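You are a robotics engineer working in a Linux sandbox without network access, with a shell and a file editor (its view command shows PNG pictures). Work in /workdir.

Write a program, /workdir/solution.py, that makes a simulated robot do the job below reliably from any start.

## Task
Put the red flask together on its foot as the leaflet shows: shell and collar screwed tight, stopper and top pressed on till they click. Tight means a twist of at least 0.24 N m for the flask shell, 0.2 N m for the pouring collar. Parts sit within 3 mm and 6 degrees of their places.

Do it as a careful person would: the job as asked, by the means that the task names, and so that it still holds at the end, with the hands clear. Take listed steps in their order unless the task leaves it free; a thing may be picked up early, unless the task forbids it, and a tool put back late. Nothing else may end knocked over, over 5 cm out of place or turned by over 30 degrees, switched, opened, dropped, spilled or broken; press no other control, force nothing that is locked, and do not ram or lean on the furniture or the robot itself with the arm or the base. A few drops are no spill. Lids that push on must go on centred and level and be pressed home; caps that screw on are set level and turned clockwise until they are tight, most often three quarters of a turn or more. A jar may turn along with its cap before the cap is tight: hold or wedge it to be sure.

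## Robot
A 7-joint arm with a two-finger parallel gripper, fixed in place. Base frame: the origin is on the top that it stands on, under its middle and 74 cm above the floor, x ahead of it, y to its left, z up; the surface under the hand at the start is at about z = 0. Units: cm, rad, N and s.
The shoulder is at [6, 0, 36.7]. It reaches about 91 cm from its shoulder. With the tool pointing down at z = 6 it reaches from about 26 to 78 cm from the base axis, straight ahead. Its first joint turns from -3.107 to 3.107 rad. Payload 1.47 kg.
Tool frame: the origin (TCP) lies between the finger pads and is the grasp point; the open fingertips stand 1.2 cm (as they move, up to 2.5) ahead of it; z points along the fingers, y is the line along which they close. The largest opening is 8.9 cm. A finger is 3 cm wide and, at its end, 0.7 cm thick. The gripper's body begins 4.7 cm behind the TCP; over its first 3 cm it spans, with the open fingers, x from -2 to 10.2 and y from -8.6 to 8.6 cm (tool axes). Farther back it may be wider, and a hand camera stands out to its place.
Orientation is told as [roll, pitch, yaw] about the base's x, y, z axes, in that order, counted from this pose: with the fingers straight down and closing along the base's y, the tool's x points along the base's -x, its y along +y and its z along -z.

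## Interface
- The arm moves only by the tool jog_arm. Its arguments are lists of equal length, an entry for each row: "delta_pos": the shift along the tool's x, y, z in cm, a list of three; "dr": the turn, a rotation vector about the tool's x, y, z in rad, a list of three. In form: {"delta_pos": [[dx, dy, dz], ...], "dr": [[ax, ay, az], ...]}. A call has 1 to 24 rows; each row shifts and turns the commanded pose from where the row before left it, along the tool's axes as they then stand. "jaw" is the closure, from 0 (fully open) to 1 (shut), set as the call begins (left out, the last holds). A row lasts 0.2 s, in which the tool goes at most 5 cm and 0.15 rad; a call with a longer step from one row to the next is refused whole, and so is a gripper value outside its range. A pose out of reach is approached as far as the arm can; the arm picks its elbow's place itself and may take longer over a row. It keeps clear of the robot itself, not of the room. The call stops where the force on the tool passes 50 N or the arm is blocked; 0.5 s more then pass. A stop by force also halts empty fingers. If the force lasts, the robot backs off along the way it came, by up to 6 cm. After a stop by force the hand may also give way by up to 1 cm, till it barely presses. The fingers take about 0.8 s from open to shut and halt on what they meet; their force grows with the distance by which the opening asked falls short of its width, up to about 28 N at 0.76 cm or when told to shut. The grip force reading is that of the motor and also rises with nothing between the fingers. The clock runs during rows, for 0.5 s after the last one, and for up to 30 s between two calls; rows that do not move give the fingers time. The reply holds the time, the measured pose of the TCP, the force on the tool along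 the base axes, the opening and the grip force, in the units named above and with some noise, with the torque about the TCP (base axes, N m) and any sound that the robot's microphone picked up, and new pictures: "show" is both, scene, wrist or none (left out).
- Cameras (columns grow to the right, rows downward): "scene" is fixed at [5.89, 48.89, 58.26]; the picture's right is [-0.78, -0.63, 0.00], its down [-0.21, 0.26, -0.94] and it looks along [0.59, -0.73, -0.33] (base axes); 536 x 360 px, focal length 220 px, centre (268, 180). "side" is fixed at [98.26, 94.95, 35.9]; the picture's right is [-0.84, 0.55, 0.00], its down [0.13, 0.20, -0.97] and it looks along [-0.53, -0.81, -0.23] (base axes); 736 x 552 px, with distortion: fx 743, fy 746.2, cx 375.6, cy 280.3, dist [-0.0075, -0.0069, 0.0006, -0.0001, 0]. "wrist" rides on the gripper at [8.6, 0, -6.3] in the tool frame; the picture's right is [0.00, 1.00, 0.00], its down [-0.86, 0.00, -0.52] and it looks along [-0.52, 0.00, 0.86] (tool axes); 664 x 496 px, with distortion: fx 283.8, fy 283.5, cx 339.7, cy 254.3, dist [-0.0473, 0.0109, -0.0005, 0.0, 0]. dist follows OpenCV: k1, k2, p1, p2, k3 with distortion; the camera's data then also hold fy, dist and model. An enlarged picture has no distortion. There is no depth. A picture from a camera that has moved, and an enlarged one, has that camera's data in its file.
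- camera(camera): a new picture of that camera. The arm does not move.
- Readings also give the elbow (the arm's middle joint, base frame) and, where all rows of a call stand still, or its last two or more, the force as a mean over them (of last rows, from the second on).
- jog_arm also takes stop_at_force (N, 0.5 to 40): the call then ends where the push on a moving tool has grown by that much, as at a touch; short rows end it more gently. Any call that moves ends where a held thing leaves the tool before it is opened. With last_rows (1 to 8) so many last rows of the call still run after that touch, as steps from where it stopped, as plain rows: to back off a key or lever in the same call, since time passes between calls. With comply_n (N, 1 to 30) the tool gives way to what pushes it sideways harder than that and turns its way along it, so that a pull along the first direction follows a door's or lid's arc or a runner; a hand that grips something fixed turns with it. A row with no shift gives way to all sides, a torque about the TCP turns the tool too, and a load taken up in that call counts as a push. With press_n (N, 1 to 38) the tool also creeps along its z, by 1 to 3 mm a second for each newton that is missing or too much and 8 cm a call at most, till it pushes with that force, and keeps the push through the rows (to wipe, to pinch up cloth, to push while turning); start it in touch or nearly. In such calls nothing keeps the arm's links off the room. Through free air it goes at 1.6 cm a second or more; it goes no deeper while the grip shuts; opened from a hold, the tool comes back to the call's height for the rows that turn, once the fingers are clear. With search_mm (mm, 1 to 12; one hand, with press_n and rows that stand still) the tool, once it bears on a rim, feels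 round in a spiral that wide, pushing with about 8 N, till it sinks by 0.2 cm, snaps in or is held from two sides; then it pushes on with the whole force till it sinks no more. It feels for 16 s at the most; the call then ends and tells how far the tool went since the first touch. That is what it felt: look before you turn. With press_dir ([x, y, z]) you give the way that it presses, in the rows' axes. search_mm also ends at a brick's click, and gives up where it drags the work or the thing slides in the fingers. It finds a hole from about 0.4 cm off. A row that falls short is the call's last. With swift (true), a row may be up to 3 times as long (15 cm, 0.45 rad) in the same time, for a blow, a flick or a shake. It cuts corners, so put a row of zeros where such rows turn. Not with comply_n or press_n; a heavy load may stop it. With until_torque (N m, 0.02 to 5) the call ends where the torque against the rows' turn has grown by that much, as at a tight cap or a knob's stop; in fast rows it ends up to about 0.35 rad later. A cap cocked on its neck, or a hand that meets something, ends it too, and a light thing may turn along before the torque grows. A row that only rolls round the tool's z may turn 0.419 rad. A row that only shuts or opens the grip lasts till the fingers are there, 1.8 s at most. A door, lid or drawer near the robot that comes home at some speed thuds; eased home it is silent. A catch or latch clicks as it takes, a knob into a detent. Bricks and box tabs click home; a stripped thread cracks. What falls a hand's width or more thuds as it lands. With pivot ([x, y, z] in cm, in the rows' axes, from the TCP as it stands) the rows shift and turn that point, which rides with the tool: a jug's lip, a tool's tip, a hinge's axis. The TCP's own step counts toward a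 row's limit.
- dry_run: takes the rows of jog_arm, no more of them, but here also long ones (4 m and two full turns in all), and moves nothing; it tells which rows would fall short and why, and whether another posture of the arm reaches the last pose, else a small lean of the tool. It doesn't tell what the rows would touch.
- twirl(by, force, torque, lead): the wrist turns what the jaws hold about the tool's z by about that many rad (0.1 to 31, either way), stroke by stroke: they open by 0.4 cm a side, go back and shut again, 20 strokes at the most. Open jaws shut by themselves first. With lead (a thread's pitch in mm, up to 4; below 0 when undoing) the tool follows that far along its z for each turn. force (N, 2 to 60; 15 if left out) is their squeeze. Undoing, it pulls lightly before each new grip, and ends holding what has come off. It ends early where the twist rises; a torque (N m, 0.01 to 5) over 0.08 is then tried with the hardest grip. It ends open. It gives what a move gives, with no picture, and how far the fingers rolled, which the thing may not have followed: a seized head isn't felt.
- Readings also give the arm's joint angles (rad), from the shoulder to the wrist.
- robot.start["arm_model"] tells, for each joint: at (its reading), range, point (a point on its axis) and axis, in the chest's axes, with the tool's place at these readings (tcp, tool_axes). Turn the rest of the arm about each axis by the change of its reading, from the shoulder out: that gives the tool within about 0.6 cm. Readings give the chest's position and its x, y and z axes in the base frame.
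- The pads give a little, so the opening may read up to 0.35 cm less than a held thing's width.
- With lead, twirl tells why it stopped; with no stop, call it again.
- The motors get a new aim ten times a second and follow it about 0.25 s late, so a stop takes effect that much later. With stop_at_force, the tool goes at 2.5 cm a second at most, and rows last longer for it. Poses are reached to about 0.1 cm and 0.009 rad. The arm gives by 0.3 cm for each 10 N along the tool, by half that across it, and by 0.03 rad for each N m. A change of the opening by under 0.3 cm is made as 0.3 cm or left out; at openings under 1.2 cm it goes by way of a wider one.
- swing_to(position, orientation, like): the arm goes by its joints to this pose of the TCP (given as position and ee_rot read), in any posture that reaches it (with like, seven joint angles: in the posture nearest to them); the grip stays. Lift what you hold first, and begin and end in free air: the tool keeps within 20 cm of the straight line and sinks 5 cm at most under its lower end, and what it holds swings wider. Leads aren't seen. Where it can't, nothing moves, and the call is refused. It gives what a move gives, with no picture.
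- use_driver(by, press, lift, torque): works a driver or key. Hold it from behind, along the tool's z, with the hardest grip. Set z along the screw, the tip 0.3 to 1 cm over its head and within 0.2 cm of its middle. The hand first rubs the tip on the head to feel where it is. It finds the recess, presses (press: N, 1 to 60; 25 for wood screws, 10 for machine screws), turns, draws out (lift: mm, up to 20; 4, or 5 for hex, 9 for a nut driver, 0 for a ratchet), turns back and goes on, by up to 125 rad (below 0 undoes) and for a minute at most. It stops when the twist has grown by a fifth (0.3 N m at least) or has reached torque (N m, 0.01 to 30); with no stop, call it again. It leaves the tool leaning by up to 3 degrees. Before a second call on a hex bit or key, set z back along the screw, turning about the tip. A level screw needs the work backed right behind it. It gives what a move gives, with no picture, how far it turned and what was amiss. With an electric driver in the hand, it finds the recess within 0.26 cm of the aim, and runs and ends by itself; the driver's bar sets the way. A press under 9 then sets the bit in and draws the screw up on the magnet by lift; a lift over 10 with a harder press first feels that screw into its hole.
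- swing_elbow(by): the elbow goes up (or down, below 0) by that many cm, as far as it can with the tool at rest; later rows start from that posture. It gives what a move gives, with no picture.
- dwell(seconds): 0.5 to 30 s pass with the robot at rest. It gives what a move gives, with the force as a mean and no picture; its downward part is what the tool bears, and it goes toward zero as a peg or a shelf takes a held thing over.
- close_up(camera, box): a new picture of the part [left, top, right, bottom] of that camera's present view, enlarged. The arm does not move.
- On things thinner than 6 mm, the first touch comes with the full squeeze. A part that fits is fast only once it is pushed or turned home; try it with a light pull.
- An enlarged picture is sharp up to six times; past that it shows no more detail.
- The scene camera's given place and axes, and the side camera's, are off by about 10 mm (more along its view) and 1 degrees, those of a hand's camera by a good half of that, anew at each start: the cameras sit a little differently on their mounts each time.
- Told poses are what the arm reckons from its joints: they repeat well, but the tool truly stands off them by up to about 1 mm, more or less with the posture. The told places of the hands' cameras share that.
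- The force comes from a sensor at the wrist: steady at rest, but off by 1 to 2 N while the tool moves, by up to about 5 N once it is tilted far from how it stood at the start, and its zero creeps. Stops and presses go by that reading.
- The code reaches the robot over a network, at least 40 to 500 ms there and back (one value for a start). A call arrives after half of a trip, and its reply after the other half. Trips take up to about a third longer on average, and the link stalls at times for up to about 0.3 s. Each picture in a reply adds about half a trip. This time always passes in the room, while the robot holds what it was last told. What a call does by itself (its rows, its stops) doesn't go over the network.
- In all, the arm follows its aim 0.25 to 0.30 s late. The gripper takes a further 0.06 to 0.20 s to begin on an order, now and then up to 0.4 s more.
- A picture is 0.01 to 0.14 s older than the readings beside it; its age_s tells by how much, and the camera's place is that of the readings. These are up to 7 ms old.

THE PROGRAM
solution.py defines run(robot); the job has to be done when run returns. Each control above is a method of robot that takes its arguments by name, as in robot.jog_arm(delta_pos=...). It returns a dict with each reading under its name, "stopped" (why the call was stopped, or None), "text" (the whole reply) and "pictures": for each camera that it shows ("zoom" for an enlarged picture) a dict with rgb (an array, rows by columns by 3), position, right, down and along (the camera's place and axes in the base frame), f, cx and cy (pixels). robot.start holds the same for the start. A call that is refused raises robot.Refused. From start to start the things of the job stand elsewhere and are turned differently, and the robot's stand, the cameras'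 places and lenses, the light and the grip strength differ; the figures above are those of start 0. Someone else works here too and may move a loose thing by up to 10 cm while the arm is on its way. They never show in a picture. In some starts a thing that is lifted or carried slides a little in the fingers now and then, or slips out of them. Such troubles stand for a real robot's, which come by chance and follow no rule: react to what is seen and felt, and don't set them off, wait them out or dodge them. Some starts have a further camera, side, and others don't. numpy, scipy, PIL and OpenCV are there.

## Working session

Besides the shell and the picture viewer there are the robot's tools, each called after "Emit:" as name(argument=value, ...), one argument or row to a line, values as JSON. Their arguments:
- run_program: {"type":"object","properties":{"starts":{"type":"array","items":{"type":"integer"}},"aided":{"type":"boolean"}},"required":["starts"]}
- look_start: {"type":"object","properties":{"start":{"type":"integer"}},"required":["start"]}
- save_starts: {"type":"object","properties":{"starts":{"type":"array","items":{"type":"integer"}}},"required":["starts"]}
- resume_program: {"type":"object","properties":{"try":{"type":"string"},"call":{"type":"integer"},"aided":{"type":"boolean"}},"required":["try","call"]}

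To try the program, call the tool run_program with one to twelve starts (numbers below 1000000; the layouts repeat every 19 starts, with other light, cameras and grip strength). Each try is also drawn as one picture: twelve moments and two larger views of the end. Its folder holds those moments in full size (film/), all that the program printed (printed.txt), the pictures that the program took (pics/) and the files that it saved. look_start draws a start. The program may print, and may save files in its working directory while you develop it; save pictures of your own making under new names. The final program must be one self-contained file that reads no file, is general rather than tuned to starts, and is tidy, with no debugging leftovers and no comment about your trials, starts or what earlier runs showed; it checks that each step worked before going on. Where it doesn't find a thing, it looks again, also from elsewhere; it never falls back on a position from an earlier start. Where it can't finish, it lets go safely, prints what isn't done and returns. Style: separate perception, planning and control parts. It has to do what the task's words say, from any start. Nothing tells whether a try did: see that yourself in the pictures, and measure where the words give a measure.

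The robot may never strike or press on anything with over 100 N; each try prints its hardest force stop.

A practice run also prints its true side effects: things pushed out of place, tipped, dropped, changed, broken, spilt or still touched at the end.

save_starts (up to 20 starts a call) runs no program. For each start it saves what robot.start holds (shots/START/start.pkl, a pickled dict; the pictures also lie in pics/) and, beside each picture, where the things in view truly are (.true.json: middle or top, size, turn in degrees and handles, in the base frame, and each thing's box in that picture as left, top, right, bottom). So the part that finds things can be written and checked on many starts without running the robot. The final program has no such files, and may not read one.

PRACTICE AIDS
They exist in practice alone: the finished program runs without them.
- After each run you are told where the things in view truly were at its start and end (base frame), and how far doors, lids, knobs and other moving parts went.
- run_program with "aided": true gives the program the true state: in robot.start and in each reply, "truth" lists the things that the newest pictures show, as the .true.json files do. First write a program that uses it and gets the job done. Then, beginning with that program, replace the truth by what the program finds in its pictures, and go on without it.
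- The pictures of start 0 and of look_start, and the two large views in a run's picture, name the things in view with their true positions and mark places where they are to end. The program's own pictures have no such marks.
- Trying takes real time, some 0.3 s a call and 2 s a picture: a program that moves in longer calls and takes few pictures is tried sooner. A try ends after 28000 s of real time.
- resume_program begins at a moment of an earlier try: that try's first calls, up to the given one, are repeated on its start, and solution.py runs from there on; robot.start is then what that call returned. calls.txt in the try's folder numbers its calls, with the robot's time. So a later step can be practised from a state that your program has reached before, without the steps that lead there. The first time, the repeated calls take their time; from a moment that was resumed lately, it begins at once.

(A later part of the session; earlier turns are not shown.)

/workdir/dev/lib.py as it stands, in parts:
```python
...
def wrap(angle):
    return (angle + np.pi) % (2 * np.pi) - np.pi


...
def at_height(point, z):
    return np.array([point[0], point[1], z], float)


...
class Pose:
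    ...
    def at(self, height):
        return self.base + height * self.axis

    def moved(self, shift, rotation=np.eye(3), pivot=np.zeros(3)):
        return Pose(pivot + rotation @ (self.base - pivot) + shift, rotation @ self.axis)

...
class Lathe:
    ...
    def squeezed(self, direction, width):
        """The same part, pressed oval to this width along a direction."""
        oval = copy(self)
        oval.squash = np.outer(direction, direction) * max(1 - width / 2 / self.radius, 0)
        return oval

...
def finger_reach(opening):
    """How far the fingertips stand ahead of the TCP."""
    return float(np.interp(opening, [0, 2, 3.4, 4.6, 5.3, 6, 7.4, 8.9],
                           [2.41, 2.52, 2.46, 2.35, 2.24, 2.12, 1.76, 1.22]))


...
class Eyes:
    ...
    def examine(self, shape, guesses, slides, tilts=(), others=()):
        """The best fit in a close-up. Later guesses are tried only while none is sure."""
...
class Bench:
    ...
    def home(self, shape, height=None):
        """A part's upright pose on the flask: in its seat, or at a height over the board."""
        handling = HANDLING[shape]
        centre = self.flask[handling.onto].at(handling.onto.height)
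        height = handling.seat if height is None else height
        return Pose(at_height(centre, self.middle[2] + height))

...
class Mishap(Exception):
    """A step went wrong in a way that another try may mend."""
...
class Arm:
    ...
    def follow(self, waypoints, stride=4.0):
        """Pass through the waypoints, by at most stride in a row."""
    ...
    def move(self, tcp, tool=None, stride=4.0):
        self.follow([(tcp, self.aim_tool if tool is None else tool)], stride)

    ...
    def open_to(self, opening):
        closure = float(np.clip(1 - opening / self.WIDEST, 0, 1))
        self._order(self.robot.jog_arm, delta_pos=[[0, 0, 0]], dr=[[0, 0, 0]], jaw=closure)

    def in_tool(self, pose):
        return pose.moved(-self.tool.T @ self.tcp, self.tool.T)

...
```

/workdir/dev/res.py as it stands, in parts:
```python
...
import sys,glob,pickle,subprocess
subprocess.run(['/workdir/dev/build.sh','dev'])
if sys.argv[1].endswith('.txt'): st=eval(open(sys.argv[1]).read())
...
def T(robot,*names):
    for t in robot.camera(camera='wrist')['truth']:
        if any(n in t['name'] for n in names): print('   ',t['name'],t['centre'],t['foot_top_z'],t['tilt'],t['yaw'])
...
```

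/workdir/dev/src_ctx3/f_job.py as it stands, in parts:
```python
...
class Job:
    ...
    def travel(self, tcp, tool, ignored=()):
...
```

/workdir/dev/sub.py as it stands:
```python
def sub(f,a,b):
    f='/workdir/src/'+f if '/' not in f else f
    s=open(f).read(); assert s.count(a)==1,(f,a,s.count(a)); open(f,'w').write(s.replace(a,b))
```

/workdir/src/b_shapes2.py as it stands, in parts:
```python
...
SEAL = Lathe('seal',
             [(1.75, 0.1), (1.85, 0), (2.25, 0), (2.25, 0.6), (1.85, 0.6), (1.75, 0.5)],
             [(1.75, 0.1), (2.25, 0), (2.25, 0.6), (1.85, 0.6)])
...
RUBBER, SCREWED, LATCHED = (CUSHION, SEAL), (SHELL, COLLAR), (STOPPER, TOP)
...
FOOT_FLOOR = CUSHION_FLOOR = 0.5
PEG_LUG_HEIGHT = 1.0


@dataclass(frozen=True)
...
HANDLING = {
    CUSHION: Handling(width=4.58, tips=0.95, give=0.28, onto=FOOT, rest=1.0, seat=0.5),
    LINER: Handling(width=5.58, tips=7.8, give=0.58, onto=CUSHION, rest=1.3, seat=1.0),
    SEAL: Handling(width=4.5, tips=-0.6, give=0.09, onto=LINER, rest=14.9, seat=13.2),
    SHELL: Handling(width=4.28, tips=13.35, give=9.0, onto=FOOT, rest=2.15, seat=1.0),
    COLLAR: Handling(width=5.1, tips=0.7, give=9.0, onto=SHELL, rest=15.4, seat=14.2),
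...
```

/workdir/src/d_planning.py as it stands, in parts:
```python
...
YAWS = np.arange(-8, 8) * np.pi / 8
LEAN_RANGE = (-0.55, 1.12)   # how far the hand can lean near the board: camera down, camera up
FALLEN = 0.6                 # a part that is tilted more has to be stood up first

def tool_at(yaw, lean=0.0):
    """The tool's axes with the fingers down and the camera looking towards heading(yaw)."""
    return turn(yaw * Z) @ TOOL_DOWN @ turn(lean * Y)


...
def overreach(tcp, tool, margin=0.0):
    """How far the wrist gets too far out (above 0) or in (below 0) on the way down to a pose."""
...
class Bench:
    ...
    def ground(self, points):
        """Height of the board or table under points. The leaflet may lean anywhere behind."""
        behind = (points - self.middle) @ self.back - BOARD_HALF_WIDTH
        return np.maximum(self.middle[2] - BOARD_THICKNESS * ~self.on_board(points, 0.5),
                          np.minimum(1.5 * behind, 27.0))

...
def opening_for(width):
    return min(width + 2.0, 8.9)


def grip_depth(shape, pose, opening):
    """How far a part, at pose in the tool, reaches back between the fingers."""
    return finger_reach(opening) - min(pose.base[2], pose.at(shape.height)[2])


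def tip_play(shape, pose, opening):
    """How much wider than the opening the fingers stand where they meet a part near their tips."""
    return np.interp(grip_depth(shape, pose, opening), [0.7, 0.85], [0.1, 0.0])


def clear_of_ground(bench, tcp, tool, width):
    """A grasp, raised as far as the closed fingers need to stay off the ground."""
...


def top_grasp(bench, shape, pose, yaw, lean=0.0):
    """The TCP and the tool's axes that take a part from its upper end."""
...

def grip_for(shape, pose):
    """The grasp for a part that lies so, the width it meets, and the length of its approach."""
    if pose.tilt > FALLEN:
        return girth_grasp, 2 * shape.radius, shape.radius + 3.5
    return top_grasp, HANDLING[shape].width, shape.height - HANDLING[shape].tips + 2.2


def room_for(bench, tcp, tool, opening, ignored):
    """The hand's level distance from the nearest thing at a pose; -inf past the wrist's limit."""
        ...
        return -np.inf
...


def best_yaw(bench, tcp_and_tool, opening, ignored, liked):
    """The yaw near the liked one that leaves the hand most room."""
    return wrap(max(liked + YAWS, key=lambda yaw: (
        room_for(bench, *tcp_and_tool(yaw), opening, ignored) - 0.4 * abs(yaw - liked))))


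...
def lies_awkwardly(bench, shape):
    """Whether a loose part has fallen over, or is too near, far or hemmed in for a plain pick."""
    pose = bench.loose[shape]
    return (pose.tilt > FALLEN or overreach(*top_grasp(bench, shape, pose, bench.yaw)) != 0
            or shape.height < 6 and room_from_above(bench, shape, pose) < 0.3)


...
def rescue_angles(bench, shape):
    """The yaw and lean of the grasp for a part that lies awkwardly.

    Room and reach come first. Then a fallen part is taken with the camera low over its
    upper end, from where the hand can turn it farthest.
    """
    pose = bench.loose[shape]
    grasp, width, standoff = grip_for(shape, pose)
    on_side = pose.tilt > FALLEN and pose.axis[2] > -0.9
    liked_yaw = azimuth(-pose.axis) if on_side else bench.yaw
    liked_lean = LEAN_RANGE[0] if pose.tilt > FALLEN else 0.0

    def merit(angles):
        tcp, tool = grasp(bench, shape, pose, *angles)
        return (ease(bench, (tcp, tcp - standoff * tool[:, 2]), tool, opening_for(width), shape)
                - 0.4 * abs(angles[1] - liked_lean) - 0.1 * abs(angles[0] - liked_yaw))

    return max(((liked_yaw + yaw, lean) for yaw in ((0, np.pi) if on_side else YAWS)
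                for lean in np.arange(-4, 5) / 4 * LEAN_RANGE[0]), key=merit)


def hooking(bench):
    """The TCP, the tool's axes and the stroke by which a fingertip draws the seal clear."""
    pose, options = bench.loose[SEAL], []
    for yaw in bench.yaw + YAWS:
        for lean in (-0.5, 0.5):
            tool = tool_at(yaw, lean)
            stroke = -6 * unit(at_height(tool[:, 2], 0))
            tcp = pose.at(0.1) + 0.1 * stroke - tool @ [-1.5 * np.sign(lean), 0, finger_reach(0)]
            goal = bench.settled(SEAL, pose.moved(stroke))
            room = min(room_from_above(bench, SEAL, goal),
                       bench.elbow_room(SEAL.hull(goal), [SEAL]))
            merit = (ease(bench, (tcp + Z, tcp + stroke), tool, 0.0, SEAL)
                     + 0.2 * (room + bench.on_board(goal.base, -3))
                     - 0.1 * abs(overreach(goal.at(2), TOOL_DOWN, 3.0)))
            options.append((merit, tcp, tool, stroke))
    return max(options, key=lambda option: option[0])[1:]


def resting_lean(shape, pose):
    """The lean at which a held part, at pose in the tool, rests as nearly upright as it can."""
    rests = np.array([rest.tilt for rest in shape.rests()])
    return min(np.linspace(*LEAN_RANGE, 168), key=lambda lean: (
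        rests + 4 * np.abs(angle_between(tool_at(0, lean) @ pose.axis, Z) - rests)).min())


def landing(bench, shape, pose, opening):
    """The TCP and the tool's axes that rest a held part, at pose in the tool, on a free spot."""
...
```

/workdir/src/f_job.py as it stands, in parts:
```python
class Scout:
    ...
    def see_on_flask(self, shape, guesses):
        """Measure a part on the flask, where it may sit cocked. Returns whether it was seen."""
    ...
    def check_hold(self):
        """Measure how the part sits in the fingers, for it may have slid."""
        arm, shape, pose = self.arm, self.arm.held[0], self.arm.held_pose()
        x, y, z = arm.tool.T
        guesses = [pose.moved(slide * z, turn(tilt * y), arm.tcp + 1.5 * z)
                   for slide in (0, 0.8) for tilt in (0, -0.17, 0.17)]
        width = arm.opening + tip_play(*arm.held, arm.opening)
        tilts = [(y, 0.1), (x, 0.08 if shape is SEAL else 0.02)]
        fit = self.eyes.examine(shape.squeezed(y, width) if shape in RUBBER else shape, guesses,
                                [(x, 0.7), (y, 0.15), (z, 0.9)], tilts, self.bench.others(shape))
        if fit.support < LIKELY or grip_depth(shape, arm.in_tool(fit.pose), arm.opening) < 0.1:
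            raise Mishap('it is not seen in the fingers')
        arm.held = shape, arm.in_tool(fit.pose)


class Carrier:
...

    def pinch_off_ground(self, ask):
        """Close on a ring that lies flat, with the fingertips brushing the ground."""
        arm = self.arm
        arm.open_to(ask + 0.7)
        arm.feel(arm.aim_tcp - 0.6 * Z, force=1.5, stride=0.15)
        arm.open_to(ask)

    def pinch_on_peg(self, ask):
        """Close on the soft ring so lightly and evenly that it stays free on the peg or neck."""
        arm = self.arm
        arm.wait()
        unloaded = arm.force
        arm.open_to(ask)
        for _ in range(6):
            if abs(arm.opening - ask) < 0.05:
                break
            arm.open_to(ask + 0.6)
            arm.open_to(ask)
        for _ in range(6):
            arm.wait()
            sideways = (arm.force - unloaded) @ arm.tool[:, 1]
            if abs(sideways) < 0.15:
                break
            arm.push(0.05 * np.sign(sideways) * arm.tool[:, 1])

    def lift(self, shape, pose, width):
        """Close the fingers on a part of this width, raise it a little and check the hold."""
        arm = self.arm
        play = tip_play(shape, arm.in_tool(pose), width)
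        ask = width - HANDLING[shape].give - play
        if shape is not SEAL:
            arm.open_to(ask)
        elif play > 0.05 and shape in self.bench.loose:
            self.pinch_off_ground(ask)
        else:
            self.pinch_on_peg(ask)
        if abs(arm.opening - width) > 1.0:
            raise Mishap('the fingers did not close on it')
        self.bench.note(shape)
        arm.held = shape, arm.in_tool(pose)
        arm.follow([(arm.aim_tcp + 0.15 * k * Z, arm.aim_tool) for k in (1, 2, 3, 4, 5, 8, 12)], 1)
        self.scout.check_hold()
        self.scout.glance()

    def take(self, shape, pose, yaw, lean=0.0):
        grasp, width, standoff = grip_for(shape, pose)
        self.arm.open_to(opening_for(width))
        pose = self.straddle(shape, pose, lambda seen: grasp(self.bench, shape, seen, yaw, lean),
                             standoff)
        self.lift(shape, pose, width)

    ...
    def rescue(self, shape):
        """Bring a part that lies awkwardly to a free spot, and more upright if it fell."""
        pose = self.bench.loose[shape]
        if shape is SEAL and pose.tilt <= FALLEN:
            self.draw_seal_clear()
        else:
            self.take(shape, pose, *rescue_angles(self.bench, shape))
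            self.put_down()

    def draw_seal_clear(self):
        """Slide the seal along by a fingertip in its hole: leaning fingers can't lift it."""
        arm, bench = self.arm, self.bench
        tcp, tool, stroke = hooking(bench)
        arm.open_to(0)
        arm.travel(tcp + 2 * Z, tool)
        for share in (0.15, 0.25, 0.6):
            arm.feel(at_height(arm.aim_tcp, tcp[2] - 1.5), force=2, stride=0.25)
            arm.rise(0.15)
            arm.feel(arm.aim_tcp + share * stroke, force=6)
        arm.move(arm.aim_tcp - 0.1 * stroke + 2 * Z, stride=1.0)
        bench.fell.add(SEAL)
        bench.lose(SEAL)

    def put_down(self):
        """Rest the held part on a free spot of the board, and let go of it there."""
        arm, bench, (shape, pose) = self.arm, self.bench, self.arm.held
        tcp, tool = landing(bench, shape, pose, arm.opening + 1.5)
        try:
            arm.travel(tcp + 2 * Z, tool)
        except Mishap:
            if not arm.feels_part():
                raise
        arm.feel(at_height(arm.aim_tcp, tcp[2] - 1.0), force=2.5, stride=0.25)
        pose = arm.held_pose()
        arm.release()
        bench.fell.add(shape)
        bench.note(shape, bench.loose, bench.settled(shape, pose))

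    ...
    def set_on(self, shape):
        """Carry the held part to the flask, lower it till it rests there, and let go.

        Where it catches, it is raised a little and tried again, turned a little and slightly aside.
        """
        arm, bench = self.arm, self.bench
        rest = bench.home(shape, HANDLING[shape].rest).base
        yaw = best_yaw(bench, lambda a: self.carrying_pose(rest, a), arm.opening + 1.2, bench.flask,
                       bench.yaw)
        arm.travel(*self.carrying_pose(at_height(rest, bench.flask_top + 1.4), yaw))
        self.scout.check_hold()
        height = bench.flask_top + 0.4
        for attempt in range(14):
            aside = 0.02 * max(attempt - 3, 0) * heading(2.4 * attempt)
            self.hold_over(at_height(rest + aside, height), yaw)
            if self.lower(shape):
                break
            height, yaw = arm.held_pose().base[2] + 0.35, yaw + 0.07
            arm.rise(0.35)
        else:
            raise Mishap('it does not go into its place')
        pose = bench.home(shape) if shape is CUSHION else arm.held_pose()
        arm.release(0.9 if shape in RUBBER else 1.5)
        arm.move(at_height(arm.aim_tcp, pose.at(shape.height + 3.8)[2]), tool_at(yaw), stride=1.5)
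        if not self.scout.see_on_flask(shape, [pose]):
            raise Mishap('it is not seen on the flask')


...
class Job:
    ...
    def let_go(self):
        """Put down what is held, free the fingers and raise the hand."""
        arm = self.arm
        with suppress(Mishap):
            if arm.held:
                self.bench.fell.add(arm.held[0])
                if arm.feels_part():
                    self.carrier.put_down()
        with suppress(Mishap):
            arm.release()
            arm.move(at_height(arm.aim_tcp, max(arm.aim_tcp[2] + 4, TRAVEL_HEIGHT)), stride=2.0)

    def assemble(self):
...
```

```bash
cd /workdir && cp -r src /tmp/src_before_wall && cat > /tmp/ed.py <<'E'
import sys,re; sys.path.insert(0,'/workdir/dev')
from sub import sub
P,J,S='src/d_planning.py','src/f_job.py','src/b_shapes2.py'
sub(S,"PEG_LUG_HEIGHT = 1.0\n","PEG_LUG_HEIGHT = 1.0\nSEAL_WALL = 0.5\n")
sub(P,'''def grip_for(shape, pose):
    """The grasp for a part that lies so, the width it meets, and the length of its approach."""
    if pose.tilt > FALLEN:
        return girth_grasp, 2 * shape.radius, shape.radius + 3.5
''','''def wall_grasp(bench, shape, pose, yaw, lean):
    """The TCP and the tool's axes that take a ring by its wall, a finger's corner in its hole."""
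    tool = tool_at(yaw, lean)
    corner = [-1.2 * np.sign(lean), 0.05 + SEAL_WALL / 2 - shape.radius, finger_reach(SEAL_WALL)]
    return clear_of_ground(bench, pose.base - tool @ corner, tool, opening_for(SEAL_WALL))


def lies_flat(bench, shape, pose):
    """Whether it is the seal, too near the ground for the fingers to get round it."""
    return shape is SEAL and pose.base[2] < bench.ground(pose.base) + 0.35


def grip_for(bench, shape, pose):
    """The grasp for a part that lies so, the width it meets, and the length of its approach."""
    if pose.tilt > FALLEN:
        return girth_grasp, 2 * shape.radius, shape.radius + 3.5
    if lies_flat(bench, shape, pose):
        return wall_grasp, SEAL_WALL, 3.0
''')
sub(P,'''    """The yaw near the liked one that leaves the hand most room."""
    return wrap(max(liked + YAWS, key=lambda yaw: (
        room_for(bench, *tcp_and_tool(yaw), opening, ignored) - 0.4 * abs(yaw - liked))))
''','''    """The yaw near the liked one that leaves the hand most room, within reach."""
    return wrap(max(liked + YAWS, key=lambda yaw: (
        room_for(bench, *tcp_and_tool(yaw), opening, ignored)
        - 0.4 * abs(yaw - liked) - abs(overreach(*tcp_and_tool(yaw), 3.0)))))
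''')
sub(P,'''    return (pose.tilt > FALLEN or overreach(*top_grasp(bench, shape, pose, bench.yaw)) != 0
''','''    return (pose.tilt > FALLEN or lies_flat(bench, shape, pose)
            or overreach(*top_grasp(bench, shape, pose, bench.yaw)) != 0
''')
sub(P,'''    grasp, width, standoff = grip_for(shape, pose)
    on_side''','''    grasp, width, standoff = grip_for(bench, shape, pose)
    on_side''')
sub(P,'''    liked_lean = LEAN_RANGE[0] if pose.tilt > FALLEN else 0.0
''','''    liked_lean = {girth_grasp: -1, top_grasp: 0, wall_grasp: 1}[grasp] * GRASP_LEAN
    leans = np.linspace(-GRASP_LEAN, GRASP_LEAN, 2 if grasp is wall_grasp else 9)
''')
sub(P,'''                for lean in np.arange(-4, 5) / 4 * LEAN_RANGE[0]), key=merit)
''','''                for lean in leans), key=merit)
''')
sub(P,'''FALLEN = 0.6  ''','''GRASP_LEAN = 0.55            # how far it may lean either way to take a part
FALLEN = 0.6  ''')
s=open(P).read(); a=s.index('def hooking('); b=s.index('def resting_lean('); open(P,'w').write(s[:a]+s[b:])
s=open(J).read()
a=s.index('    def pinch_off_ground('); b=s.index('    def pinch_on_peg('); s=s[:a]+s[b:]
a=s.index('    def draw_seal_clear('); b=s.index('    def put_down('); s=s[:a]+s[b:]
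open(J,'w').write(s)
sub(J,'''        play = tip_play(shape, arm.in_tool(pose), width)
        ask = width - HANDLING[shape].give - play
        if shape is not SEAL:
            arm.open_to(ask)
        elif play > 0.05 and shape in self.bench.loose:
            self.pinch_off_ground(ask)
        else:
            self.pinch_on_peg(ask)
''','''        ask = width - HANDLING[shape].give - tip_play(shape, arm.in_tool(pose), width)
        if shape is SEAL and width > SEAL_WALL:
            self.pinch_on_peg(ask)
        else:
            arm.open_to(ask)
''')
sub(J,"grip_for(shape, pose)","grip_for(self.bench, shape, pose)")
sub(J,'''        """Bring a part that lies awkwardly to a free spot, and more upright if it fell."""
        pose = self.bench.loose[shape]
        if shape is SEAL and pose.tilt <= FALLEN:
            self.draw_seal_clear()
        else:
            self.take(shape, pose, *rescue_angles(self.bench, shape))
            self.put_down()
''','''        """Bring a part that lies awkwardly to a free spot, more upright; the seal to its place."""
        pose = self.bench.loose[shape]
        self.take(shape, pose, *rescue_angles(self.bench, shape))
        if shape is SEAL and pose.tilt <= FALLEN:
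            self.set_on(shape)
        else:
            self.put_down()
''')
sub(J,'''        tilts = [(y, 0.1), (x, 0.08 if shape is SEAL else 0.02)]
        fit = self.eyes.examine(shape.squeezed(y, width) if shape in RUBBER else shape, guesses,
''','''        oval = shape in RUBBER and width > shape.radius
        tilts = [(y, 0.1), (x, 0.08 if shape is SEAL else 0.02)]
        fit = self.eyes.examine(shape.squeezed(y, width) if oval else shape, guesses,
''')
sub(J,'''        arm.move(at_height(arm.aim_tcp, pose.at(shape.height + 3.8)[2]), tool_at(yaw), stride=1.5)
''','''        over = at_height(rest, pose.at(shape.height + 3.8)[2])
        arm.follow([(at_height(arm.aim_tcp, over[2]), arm.aim_tool), (over, tool_at(yaw))], 1.5)
''')
sub(J,'''    def put_down(self):
        """Rest the held part on a free spot of the board, and let go of it there."""
        arm, bench, (shape, pose) = self.arm, self.bench, self.arm.held
        tcp, tool = landing(bench, shape, pose, arm.opening + 1.5)
        try:
            arm.travel(tcp + 2 * Z, tool)
''','''    def put_down(self, slid=0.0):
        """Rest the held part on a free spot and let go. It may have slid down by so much."""
        arm, bench, (shape, pose) = self.arm, self.bench, self.arm.held
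        tcp, tool = landing(bench, shape, pose, arm.opening + 1.5)
        arm.held = shape, pose.moved(slid * Z)
        try:
            arm.travel(tcp + (2 + slid) * Z, tool)
''')
sub(J,'''                    self.carrier.put_down()
        with suppress''','''                    self.carrier.put_down(slid=grip_depth(*arm.held, arm.opening))
        with suppress''')
E
python3 /tmp/ed.py && dev/build.sh dev && awk 'length>100{print FILENAME": "FNR}' src/*.py; cat > /tmp/exp.py <<'E'
def experiment(job,robot):
    job.to_do=[SEAL]
    job.assemble(); T(robot,'seal','liner','cushion')
E
python3 dev/res.py 054_start225 195 /tmp/exp.py; grep -n "^== \|^!! " runs/054_start231/log.txt | sed -n 1,60p | cut -c1-100
```

```text
2:== prepare (call 0)
3:== survey (call 0)
27:== likely_places shell    (call 23)
30:== likely_places liner    (call 24)
33:== likely_places top    (call 25)
36:== likely_places collar    (call 26)
39:== likely_places seal    (call 27)
56:== likely_places cushion    (call 42)
59:== likely_places stopper    (call 43)
77:== pick cushion (call 52)
98:== set_on cushion (call 68)
100:!! EMULATED DROP cushion [57.8 16.9  6.1]
104:!! NOW [57.8, 17.3, 4.0] 20
113:!! set_on Mishap('it is not seen in the fingers')
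114:== let_go (call 76)
118:== locate seal (call 79)
123:== likely_places seal    (call 86)
126:== locate cushion (call 87)
131:== likely_places cushion    (call 94)
137:== review (call 98)
138:== pick cushion (call 98)
155:== set_on cushion (call 112)
166:== fasten cushion  (call 122)
174:== check_seat cushion (call 128)
178:== pick liner (call 130)
195:== set_on liner (call 142)
197:!! EMULATED DROP liner [53.5  4.5  5.9]
201:!! NOW [54.1, 4.5, 9.3] 1
203:!! set_on Mishap('it slipped out of the fingers')
204:== let_go (call 148)
205:== put_down (call 148)
209:!! put_down Mishap('it slipped')
212:== locate liner (call 152)
217:== likely_places liner    (call 159)
227:== find_on_flask liner (call 167)
243:== likely_places liner    (call 169)
271:== likely_places liner    (call 195)
290:== review (call 212)
291:== find_on_flask cushion (call 212)
294:== rescue liner (call 214)
308:!! rescue Mishap('it is no longer where it was')
309:== let_go (call 224)
312:== locate liner (call 226)
318:== likely_places liner    (call 234)
328:== find_on_flask liner (call 242)
344:== likely_places liner    (call 244)
374:== likely_places liner    (call 272)
392:== review (call 288)
393:== find_on_flask cushion (call 288)
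396:== rescue liner (call 290)
417:== put_down (call 307)
423:== rescue liner (call 312)
432:!! rescue Mishap('the collar has been moved')
433:== let_go (call 318)
436:== locate collar (call 320)
442:== likely_places collar    (call 328)
445:== locate liner (call 329)
450:== likely_places liner    (call 336)
458:== find_on_flask liner (call 342)
474:== likely_places liner    (call 344)
```

Emit:
resume_program(
  try="054_start225",
  call=195,
  aided=true,
)

```text
start 225: the program ran to its end; ended at 312 s after 41 calls; force stops 0; side effects: none; picture: runs/057_start225/film.png
truly, at the start (base frame, cm): rubber cushion middle [54.0, 25.2, 3.3], turned -135.0 degrees; glass liner middle [44.4, -1.3, 9.3], turned -135.0 degrees; neck seal middle [60.7, 31.2, 3.7], turned -135.0 degrees; flask shell middle [36.6, -9.1, 9.8], turned -135.0 degrees; pouring collar middle [35.6, 7.6, 3.7], turned -135.0 degrees; flask stopper middle [29.2, 1.2, 4.2], turned -135.0 degrees; flask top middle [63.9, 21.0, 4.8], turned -135.0 degrees; flask foot middle [49.0, 11.8, 3.5], turned -135.0 degrees; flask board middle [49.0, 11.8, 1.8], turned -135.0 degrees; flask leaflet middle [84.3, 10.7, 13.3], turned -135.0 degrees
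truly, at the end (base frame, cm): rubber cushion middle [49.1, 11.8, 3.8], turned -119.0 degrees; glass liner middle [49.2, 11.8, 10.2], turned -54.0 degrees; neck seal middle [49.2, 11.8, 15.9], turned -125.0 degrees; flask shell middle [36.6, -9.1, 9.8], turned -135.0 degrees; pouring collar middle [35.6, 7.6, 3.7], turned -135.0 degrees; flask stopper middle [29.2, 1.2, 4.2], turned -135.0 degrees; flask top middle [63.9, 21.0, 4.8], turned -135.0 degrees; flask foot middle [49.1, 11.8, 3.5], turned -135.0 degrees; flask board middle [49.0, 11.8, 1.8], turned -135.0 degrees; flask leaflet middle [84.3, 10.7, 13.3], turned -135.0 degrees
    rubber cushion [49.1, 11.8, 3.8] [2.9, 4.7] 0 -119.0
    glass liner [49.2, 11.8, 10.2] [3.4, 17.1] 0 -54.0
    neck seal [49.2, 11.8, 15.9] [15.6, 16.2] 0 -125.0
```

```bash
cd /workdir && cut -c1-200 runs/057_start225/log.txt | sed 's/ j=.*el=[^ ]*//' | head -60
```

```text
== rescue seal (call 0)
1 jog_a jaw=0.72 n=1 t=268.6 p=[49.04,11.69,21.72] e=[0.005,-0.003,-0.792] F=[-0.2,0.3,-0.2] Tz=0.0 w=2.52 g=0.1
2 jog_a n=6 t=270.5 p=[58.57,23.31,22.98] e=[0.0,0.55,-0.782] F=[0.2,0.9,0.2] Tz=0.06 w=2.52 g=0.0
   GLANCE@3 collar 0.49 scale 9.4 err [-0.23, -0.06, -0.17] tilt 0
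   GLANCE@3 seal 0.69 scale 9.2 err [0.01, 0.02, 0.07] tilt 0
4 jog_a n=4 t=273.3 p=[58.54,23.44,8.07] e=[0.002,0.553,-0.78] F=[0.2,1.0,0.0] Tz=0.06 w=2.52 g=0.0
   FIT@5 seal 0.77 ev 73 base [55.92, 23.14, 2.41] axis [0.005, 0.007, 1.0] moved [-0.02, -0.06, 0.01] err [0.02, 0.04, 0.01] tilt 0
6 jog_a n=1 t=275.3 p=[58.53,23.33,8.06] e=[0.002,0.553,-0.782] F=[0.3,0.8,0.2] Tz=0.06 w=2.52 g=0.1
7 jog_a n=1 t=276.1 p=[58.5,23.23,7.93] e=[0.002,0.553,-0.782] F=[0.3,0.9,0.2] Tz=0.06 w=2.52 g=0.0
8 jog_a stop_at_force=4 n=6 t=278.0 p=[57.38,24.31,5.4] e=[0.002,0.553,-0.78] F=[0.3,0.8,0.3] Tz=0.05 w=2.52 g=0.0
   FIT@9 seal 0.70 ev 44 base [55.92, 23.14, 2.41] axis [0.006, -0.001, 1.0] moved [-0.01, 0.01, 0.0] err [0.03, 0.04, 0.01] tilt 0
10 jog_a n=1 t=279.1 p=[57.5,24.37,5.38] e=[0.002,0.553,-0.78] F=[0.5,0.7,0.3] Tz=0.06 w=2.52 g=0.1
11 jog_a jaw=0.97 n=1 t=280.8 p=[57.5,24.29,5.36] e=[-0.007,0.55,-0.786] F=[0.5,0.7,0.4] Tz=0.05 w=0.48 g=7.8
12 jog_a n=7 t=282.8 p=[57.53,24.34,7.22] e=[-0.007,0.55,-0.786] F=[0.2,0.6,0.0] Tz=0.03 w=0.48 g=7.8
   FIT@13 seal 0.68 ev 27 base [56.16, 22.97, 4.26] axis [0.02, -0.008, 1.0] moved [-0.26, -0.01, -0.15] err [0.06, 0.07, -0.04] tilt 0
== set_on seal (call 14)
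15 jog_a n=16 t=287.1 p=[50.49,13.14,21.52] e=[-0.002,0.534,-0.787] F=[0.2,0.4,0.1] Tz=0.03 w=0.48 g=8.3
   FIT@16 seal 0.73 ev 30 base [49.19, 11.73, 18.5] axis [0.011, 0.0, 1.0] moved [-0.06, 0.02, 0.02] err [-0.0, 0.03, 0.0] tilt 1
17 jog_a n=1 t=288.2 p=[50.51,13.17,20.55] e=[0.0,0.526,-0.784] F=[0.4,0.8,0.2] Tz=0.06 w=0.48 g=7.0
18 jog_a stop_at_force=2 n=9 t=289.8 p=[50.55,13.18,19.95] e=[0.0,0.526,-0.784] F=[0.2,0.7,0.8] Tz=0.06 w=0.48 g=7.9 TOUCH
19 jog_a jaw=0.84 n=1 t=291.1 p=[50.59,13.18,20.04] e=[0.002,0.526,-0.784] F=[0.6,1.1,2.7] Tz=0.04 w=1.36 g=0.0
20 jog_a n=5 t=292.7 p=[49.21,11.72,21.29] e=[-0.004,0.002,-0.789] F=[-0.2,0.3,-0.2] Tz=0.01 w=1.4 g=0.1
   FIT@21 seal 0.51 ev 15 base [49.12, 11.9, 15.93] axis [-0.023, 0.058, 0.998] moved [0.21, -0.01, 1.0] err [0.01, 0.12, 0.33] tilt 0
   FIT@21 seal 0.36 ev -6 base [49.19, 11.98, 16.12] axis [0.016, -0.142, 0.99] moved [0.16, 0.04, 0.83] err [0.1, 0.14, 0.51] tilt 0
   FIT@21 seal 0.24 ev -25 base [49.46, 12.24, 16.47] axis [0.245, -0.157, 0.957] moved [0.14, 0.49, 0.47] err [0.43, 0.39, 0.86] tilt 0
   FIT@21 seal 0.30 ev -12 base [48.9, 11.47, 16.44] axis [0.343, 0.098, 0.934] moved [0.04, -0.39, 0.5] err [-0.1, -0.3, 0.82] tilt 0
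   FIT@21 seal 0.44 ev 4 base [49.08, 11.86, 16.12] axis [-0.027, 0.164, 0.986] moved [0.26, -0.01, 0.82] err [-0.03, 0.1, 0.52] tilt 0
   FIT@21 seal 0.45 ev 6 base [49.17, 11.89, 16.1] axis [-0.107, 0.108, 0.988] moved [0.25, -0.0, 0.84] err [0.03, 0.13, 0.49] tilt 0
   FIT@21 seal 0.28 ev -15 base [49.57, 11.92, 16.59] axis [-0.19, -0.158, 0.969] moved [-0.07, 0.25, 0.35] err [0.42, 0.07, 0.98] tilt 0
== fasten seal  (call 21)
22 jog_a jaw=0.57 n=1 t=295.2 p=[49.24,11.76,21.3] e=[-0.003,0.002,-0.787] F=[-0.1,0.1,0.0] Tz=0.0 w=3.79 g=0.1
23 dwell seconds=0.5 t=296.3 p=[49.24,11.76,21.3] e=[-0.003,0.002,-0.787] F=[-0.3,0.3,-0.1] Tz=0.01 w=3.79 g=0.1
24 jog_a stop_at_force=2 n=13 t=299.3 p=[49.3,11.79,18.6] e=[-0.002,0.002,-0.787] F=[-0.1,0.5,0.7] Tz=0.0 w=3.79 g=0.8 TOUCH
25 jog_a n=1 t=300.1 p=[49.24,11.8,18.59] e=[0.0,0.0,-0.787] F=[0.0,0.5,3.9] Tz=-0.01 w=3.79 g=0.9
26 jog_a n=1 t=300.9 p=[49.26,11.79,18.58] e=[0.0,0.0,-0.787] F=[-0.3,0.1,7.0] Tz=-0.01 w=3.79 g=0.7
27 jog_a n=1 t=301.8 p=[49.29,11.79,18.53] e=[0.0,-0.001,-0.787] F=[-0.9,0.0,10.3] Tz=0.0 w=3.84 g=1.4
28 jog_a n=1 t=302.6 p=[49.28,11.81,18.52] e=[0.001,-0.003,-0.789] F=[-0.8,-0.2,12.4] Tz=0.0 w=3.88 g=2.1
29 jog_a n=1 t=303.4 p=[49.31,11.84,18.51] e=[0.001,-0.005,-0.789] F=[-1.5,-0.7,15.5] Tz=-0.01 w=3.92 g=2.3
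30 jog_a n=1 t=304.3 p=[49.31,11.84,18.49] e=[0.003,-0.005,-0.789] F=[-1.3,-0.5,18.7] Tz=-0.01 w=3.96 g=4.0
31 jog_a n=1 t=305.1 p=[49.28,11.81,18.48] e=[0.007,-0.007,-0.787] F=[-1.1,-0.2,22.1] Tz=0.0 w=4.0 g=4.9
32 jog_a n=1 t=305.9 p=[49.33,11.82,18.47] e=[0.009,-0.009,-0.787] F=[-1.9,-0.3,25.5] Tz=-0.01 w=4.05 g=6.1
33 jog_a n=1 t=306.8 p=[49.35,11.84,18.46] e=[0.009,-0.01,-0.789] F=[-2.3,-0.9,28.5] Tz=-0.01 w=4.07 g=7.6
34 jog_a n=5 t=308.5 p=[49.28,11.83,18.6] e=[0.0,0.002,-0.787] F=[0.1,0.7,2.1] Tz=0.0 w=3.79 g=0.4 stopped in row 5: the held thing left the tool; the c
35 jog_a n=1 t=309.4 p=[49.29,11.82,18.61] e=[-0.002,0.002,-0.787] F=[0.2,0.3,0.7] Tz=-0.01 w=3.79 g=0.0
36 jog_a n=3 t=310.6 p=[49.23,11.8,20.05] e=[-0.004,0.002,-0.787] F=[-0.1,0.2,-0.3] Tz=-0.01 w=3.79 g=0.1
   -> fasten True
== check_seat seal (call 36)
37 jog_a n=1 t=311.4 p=[49.17,11.79,20.84] e=[-0.002,0.002,-0.787] F=[-0.2,0.3,-0.3] Tz=0.0 w=3.79 g=0.1
   FIT@38 seal 0.75 ev 49 base [49.26, 11.9, 15.57] axis [0.001, -0.003, 1.0] moved [0.04, 0.11, 0.02] err [0.06, 0.1, -0.03] tilt 0
   -> check_seat True
cpu 2.738005619
```

```bash
cd /workdir && cat > /tmp/ed.py <<'E'
import sys; sys.path.insert(0,'/workdir/dev')
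from sub import sub
J='src/f_job.py'
sub(J,'''        if not self.scout.see_on_flask(shape, [pose]):
            raise Mishap('it is not seen on the flask')
''','''        if not self.scout.see_on_flask(shape, [pose] + [bench.home(SEAL)] * (shape is SEAL)):
            raise Mishap('it is not seen on the flask')
''')
E
python3 /tmp/ed.py && dev/drop.sh "dict(seal=1.0,liner=.4,span=(.15,.9))"; cat src/c_perception.py | sed -n 230,402p
```

```text
        while np.prod(2 * np.floor(reaches / pitch) + 1) > 20000:
            pitch *= 1.15
        grid = np.array(np.meshgrid(*[np.arange(-n, n + 1) for n in np.floor(reaches / pitch)]))
        grid = grid.reshape(len(here), -1) * pitch / self.levers[:, None]
        expected = slopes @ grid
        merit = probe.merit(expected, 0.6 * pitch)
        for _ in range(count):
            best = merit.argmax()
            yield grid[:, best], pitch
            merit[np.abs(expected - expected[:, [best]]).mean(0) < 0.8 * pitch * probe.scale] = 0

    def refine(self, amounts, doubt):
        for tolerances in ((doubt, doubt, 0.6 * doubt), (0.04, 0.03, 0.02, 0.02)):
            probe, slopes = self.probe(amounts, 3 * tolerances[0], 0.18)
            if len(probe.points) < 10:
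                return Fit(self.guess)
            step, stiffness = np.zeros(len(amounts)), np.diag(0.01 / self.spans ** 2)
            for tolerance in tolerances:
                offset, weight = probe.match(slopes @ step, tolerance)
                weighted = slopes.T * weight / (probe.scale ** 2 + 400)
                step = np.linalg.solve(stiffness + weighted @ slopes,
                                       weighted @ offset - stiffness @ amounts)
            amounts = amounts + step
        merit = probe.match(slopes @ step, 0.025)[1]
        support = min(merit.mean(), 1.6 * merit[runs_across(probe.normals)].mean())
        support *= min(1.0, 3 * probe.share)
        return Fit(self.posed(amounts), float(support), len(probe.points))


def fit_pose(view, shape, guess, slides, tilts=(), others=()):
    fitter = Fitter(view, shape, guess, slides, tilts, others)
    return best_of([Fit(guess)] + [fitter.refine(*start) for start in fitter.starts(4)])


def seems_gone(view, shape, pose, others):
    """Whether the view shows a part's place well, but not the part."""
    probe = EdgeProbe(view, shape, pose, 0.1, others)
    return (probe.share > 0.7
            and fit_pose(view, shape, pose, level_slides(0.6), others=others).support < LIKELY)


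class Sighting:
    """The foot's edges as one view shows them."""

    def __init__(self, view, pose):
        self.probe = EdgeProbe(view, FOOT, pose, 0.1)
        self.points = self.probe.points - pose.base
        self.offset, weight = self.probe.match(0, 0.03)
        self.weight = np.sqrt(weight / weight.sum()) / self.probe.scale

    def misfit(self, base, error):
        return self.weight * (self.probe.offsets(base + self.points, error) - self.offset)


def calibrate(mount, sightings, base):
    """Work out how the camera sits from sightings of the foot.

    base is roughly where the foot stands, and exactly how high. Returns the foot's pose.
    """
    def misfits(unknowns):
        return [sighting.misfit(base + [*unknowns[6:], 0], unknowns[:6]) for sighting in sightings]

    doubt = np.array([0.6, 0.6, 0.6, 0.01, 0.01, 0.01, 5, 5])
    unknowns = least_squares(lambda u: np.concatenate([*misfits(u), 0.01 * u / doubt]),
                             np.zeros(8), x_scale=doubt).x
    mount.error = unknowns[:6]
    return Pose(base + [*unknowns[6:], 0])


def direction_bins(normals):
    return np.round(np.arctan2(normals[..., 1], normals[..., 0]) * 12 / np.pi).astype(int) % 12


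def sweep(view, shape, pose, shifts):
    """Edge score of a part, and the share of it in sight, at each level shift from a pose."""
    eye, axes = view.camera()
    local = (pose.at(shape.height / 2) - eye) @ axes
    if local[2] < 5 or (np.abs(local[:2]) - 9 > local[2] * view.size / 2 / view.focal).any():
        return np.zeros((2, len(shifts)))
    points, ways = shape.edges(pose, eye, 0.35 + 0.1 * shape.radius)
    normals = view.normals(points, ways)
    x, y, z = np.float32((points - eye) @ axes).T[:, :, None] + np.float32(shifts @ axes).T[:, None]
    z = np.maximum(z, 1)
    u = np.clip(x / z * view.focal[0] + (view.centre[0] + 0.5), 0, view.size[0] - 1).astype(int)
    v = np.clip(y / z * view.focal[1] + (view.centre[1] + 0.5), 0, view.size[1] - 1).astype(int)
    seen, votes = view.open_sight[v, u], view.votes[direction_bins(normals)[:, None], v, u]
    whole, across = (votes[chosen].mean(0) / np.maximum(seen[chosen].mean(0), 0.6)
                     for chosen in (slice(None), runs_across(normals)))
    return np.array([np.minimum(whole, 1.6 * across), seen.mean(0)])


def search(views, shape, pose, span, slack, count):
    """The best places for a part within span of a pose, level with it, as a list of fits.

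    slack is how far the views may disagree about a place.
    """
    cell, side = 0.2, 30
    tiles = int(np.ceil(2 * span / (cell * side)))
    ticks = (np.arange(side) - (side - 1) / 2) * cell
    shifts = np.array([(x, y, 0) for x in ticks for y in ticks])
    middles = (np.arange(tiles) - (tiles - 1) / 2) * cell * side
    total, weight = np.zeros((2, tiles * side, tiles * side))
    for view in views:
        score, share = np.block([[sweep(view, shape, pose.moved([x, y, 0]), shifts)
                                  .reshape(2, side, side) for y in middles] for x in middles])
        score = ndimage.maximum_filter(score, 2 * int(slack / cell) + 1)
        total += ndimage.uniform_filter(score, 2 * int(slack / cell / 2) + 1) * share
        weight += share
    total /= weight + 0.15 * (len(views) - 1) + 1e-3
    fits = []
    for _ in range(count):
        i, j = np.unravel_index(total.argmax(), total.shape)
        shift = (np.array([i, j]) - (tiles * side - 1) / 2) * cell
        fits.append(Fit(pose.moved([*shift, 0]), float(total[i, j])))
        total[max(i - 12, 0):i + 13, max(j - 12, 0):j + 13] = -1
    return fits


def board_direction(views, middle):
    """The level direction across the board, away from the robot, from its long edges."""
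    def score(angle):
        back, along = heading(angle), heading(angle + np.pi / 2)
        total = 0
        for side in (-1, 1):
            across = side * BOARD_HALF_WIDTH + np.arange(-2, 2, 0.15)
            points = middle + across[:, None, None] * back + np.arange(-30, 31)[:, None] * along
            for view in views:
                normals = view.normals(points.reshape(-1, 3), along).reshape(*points.shape[:2], 2)
                u, v = np.clip(view.project(points) + 0.5, 0, view.size - 1).astype(int).T
                total += view.votes[direction_bins(normals).T, v, u].sum(0).max()
        return total

    back = heading(max(np.radians(np.arange(180)), key=score))
    return back if back @ middle > 0 else -back


class Eyes:
    """Takes wrist pictures and measures parts in them."""

    def __init__(self, robot, arm):
        self.robot, self.arm, self.mount = robot, arm, Mount()
        first = self._view(robot.start['pictures']['wrist'])
        self.offset = first.tool.T @ (first.told_eye - first.tcp)
        self.axes = first.tool.T @ first.told_axes
        self.focal, self.centre, self.size = first.focal, first.centre, first.size

    def _view(self, picture):
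        return View(picture, self.arm.tcp, self.arm.tool, self.arm.opening, self.mount)

    def wide(self):
        return self._view(self.robot.camera(camera='wrist')['pictures']['wrist'])

    def close_up(self, shape, pose, margin):
        """An enlarged view of a part's place, or a wide one if that lies outside the picture."""
        points, error = (shape.hull(pose, margin) - self.arm.tcp) @ self.arm.tool, self.mount.error
        local = (points - self.offset - error[:3]) @ turn(error[3:]) @ self.axes
        pixels = self.centre + self.focal * local[:, :2] / np.maximum(local[:, 2:], 1)
        low, high = (np.clip(edge, 0, self.size - 1) for edge in (pixels.min(0), pixels.max(0)))
        if (high - low).min() < 5:
            return self.wide()
        half = np.maximum((high - low) / 2, self.size / 12)
        middle = np.clip((low + high) / 2, half, self.size - 1 - half)
        box = [int(edge) for edge in (*(middle - half), *(middle + half))]
        return self._view(self.robot.close_up(camera='wrist', box=box)['pictures']['zoom'])

    def examine(self, shape, guesses, slides, tilts=(), others=()):
        """The best fit in a close-up. Later guesses are tried only while none is sure."""
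        view = self.close_up(shape, guesses[0], max(span for _, span in slides) + 0.4)
        best = Fit(guesses[0])
        for guess in guesses:
            if best.support < SURE:
                best = best_of([best, fit_pose(view, shape, guess, slides, tilts, others)])
        return best
```

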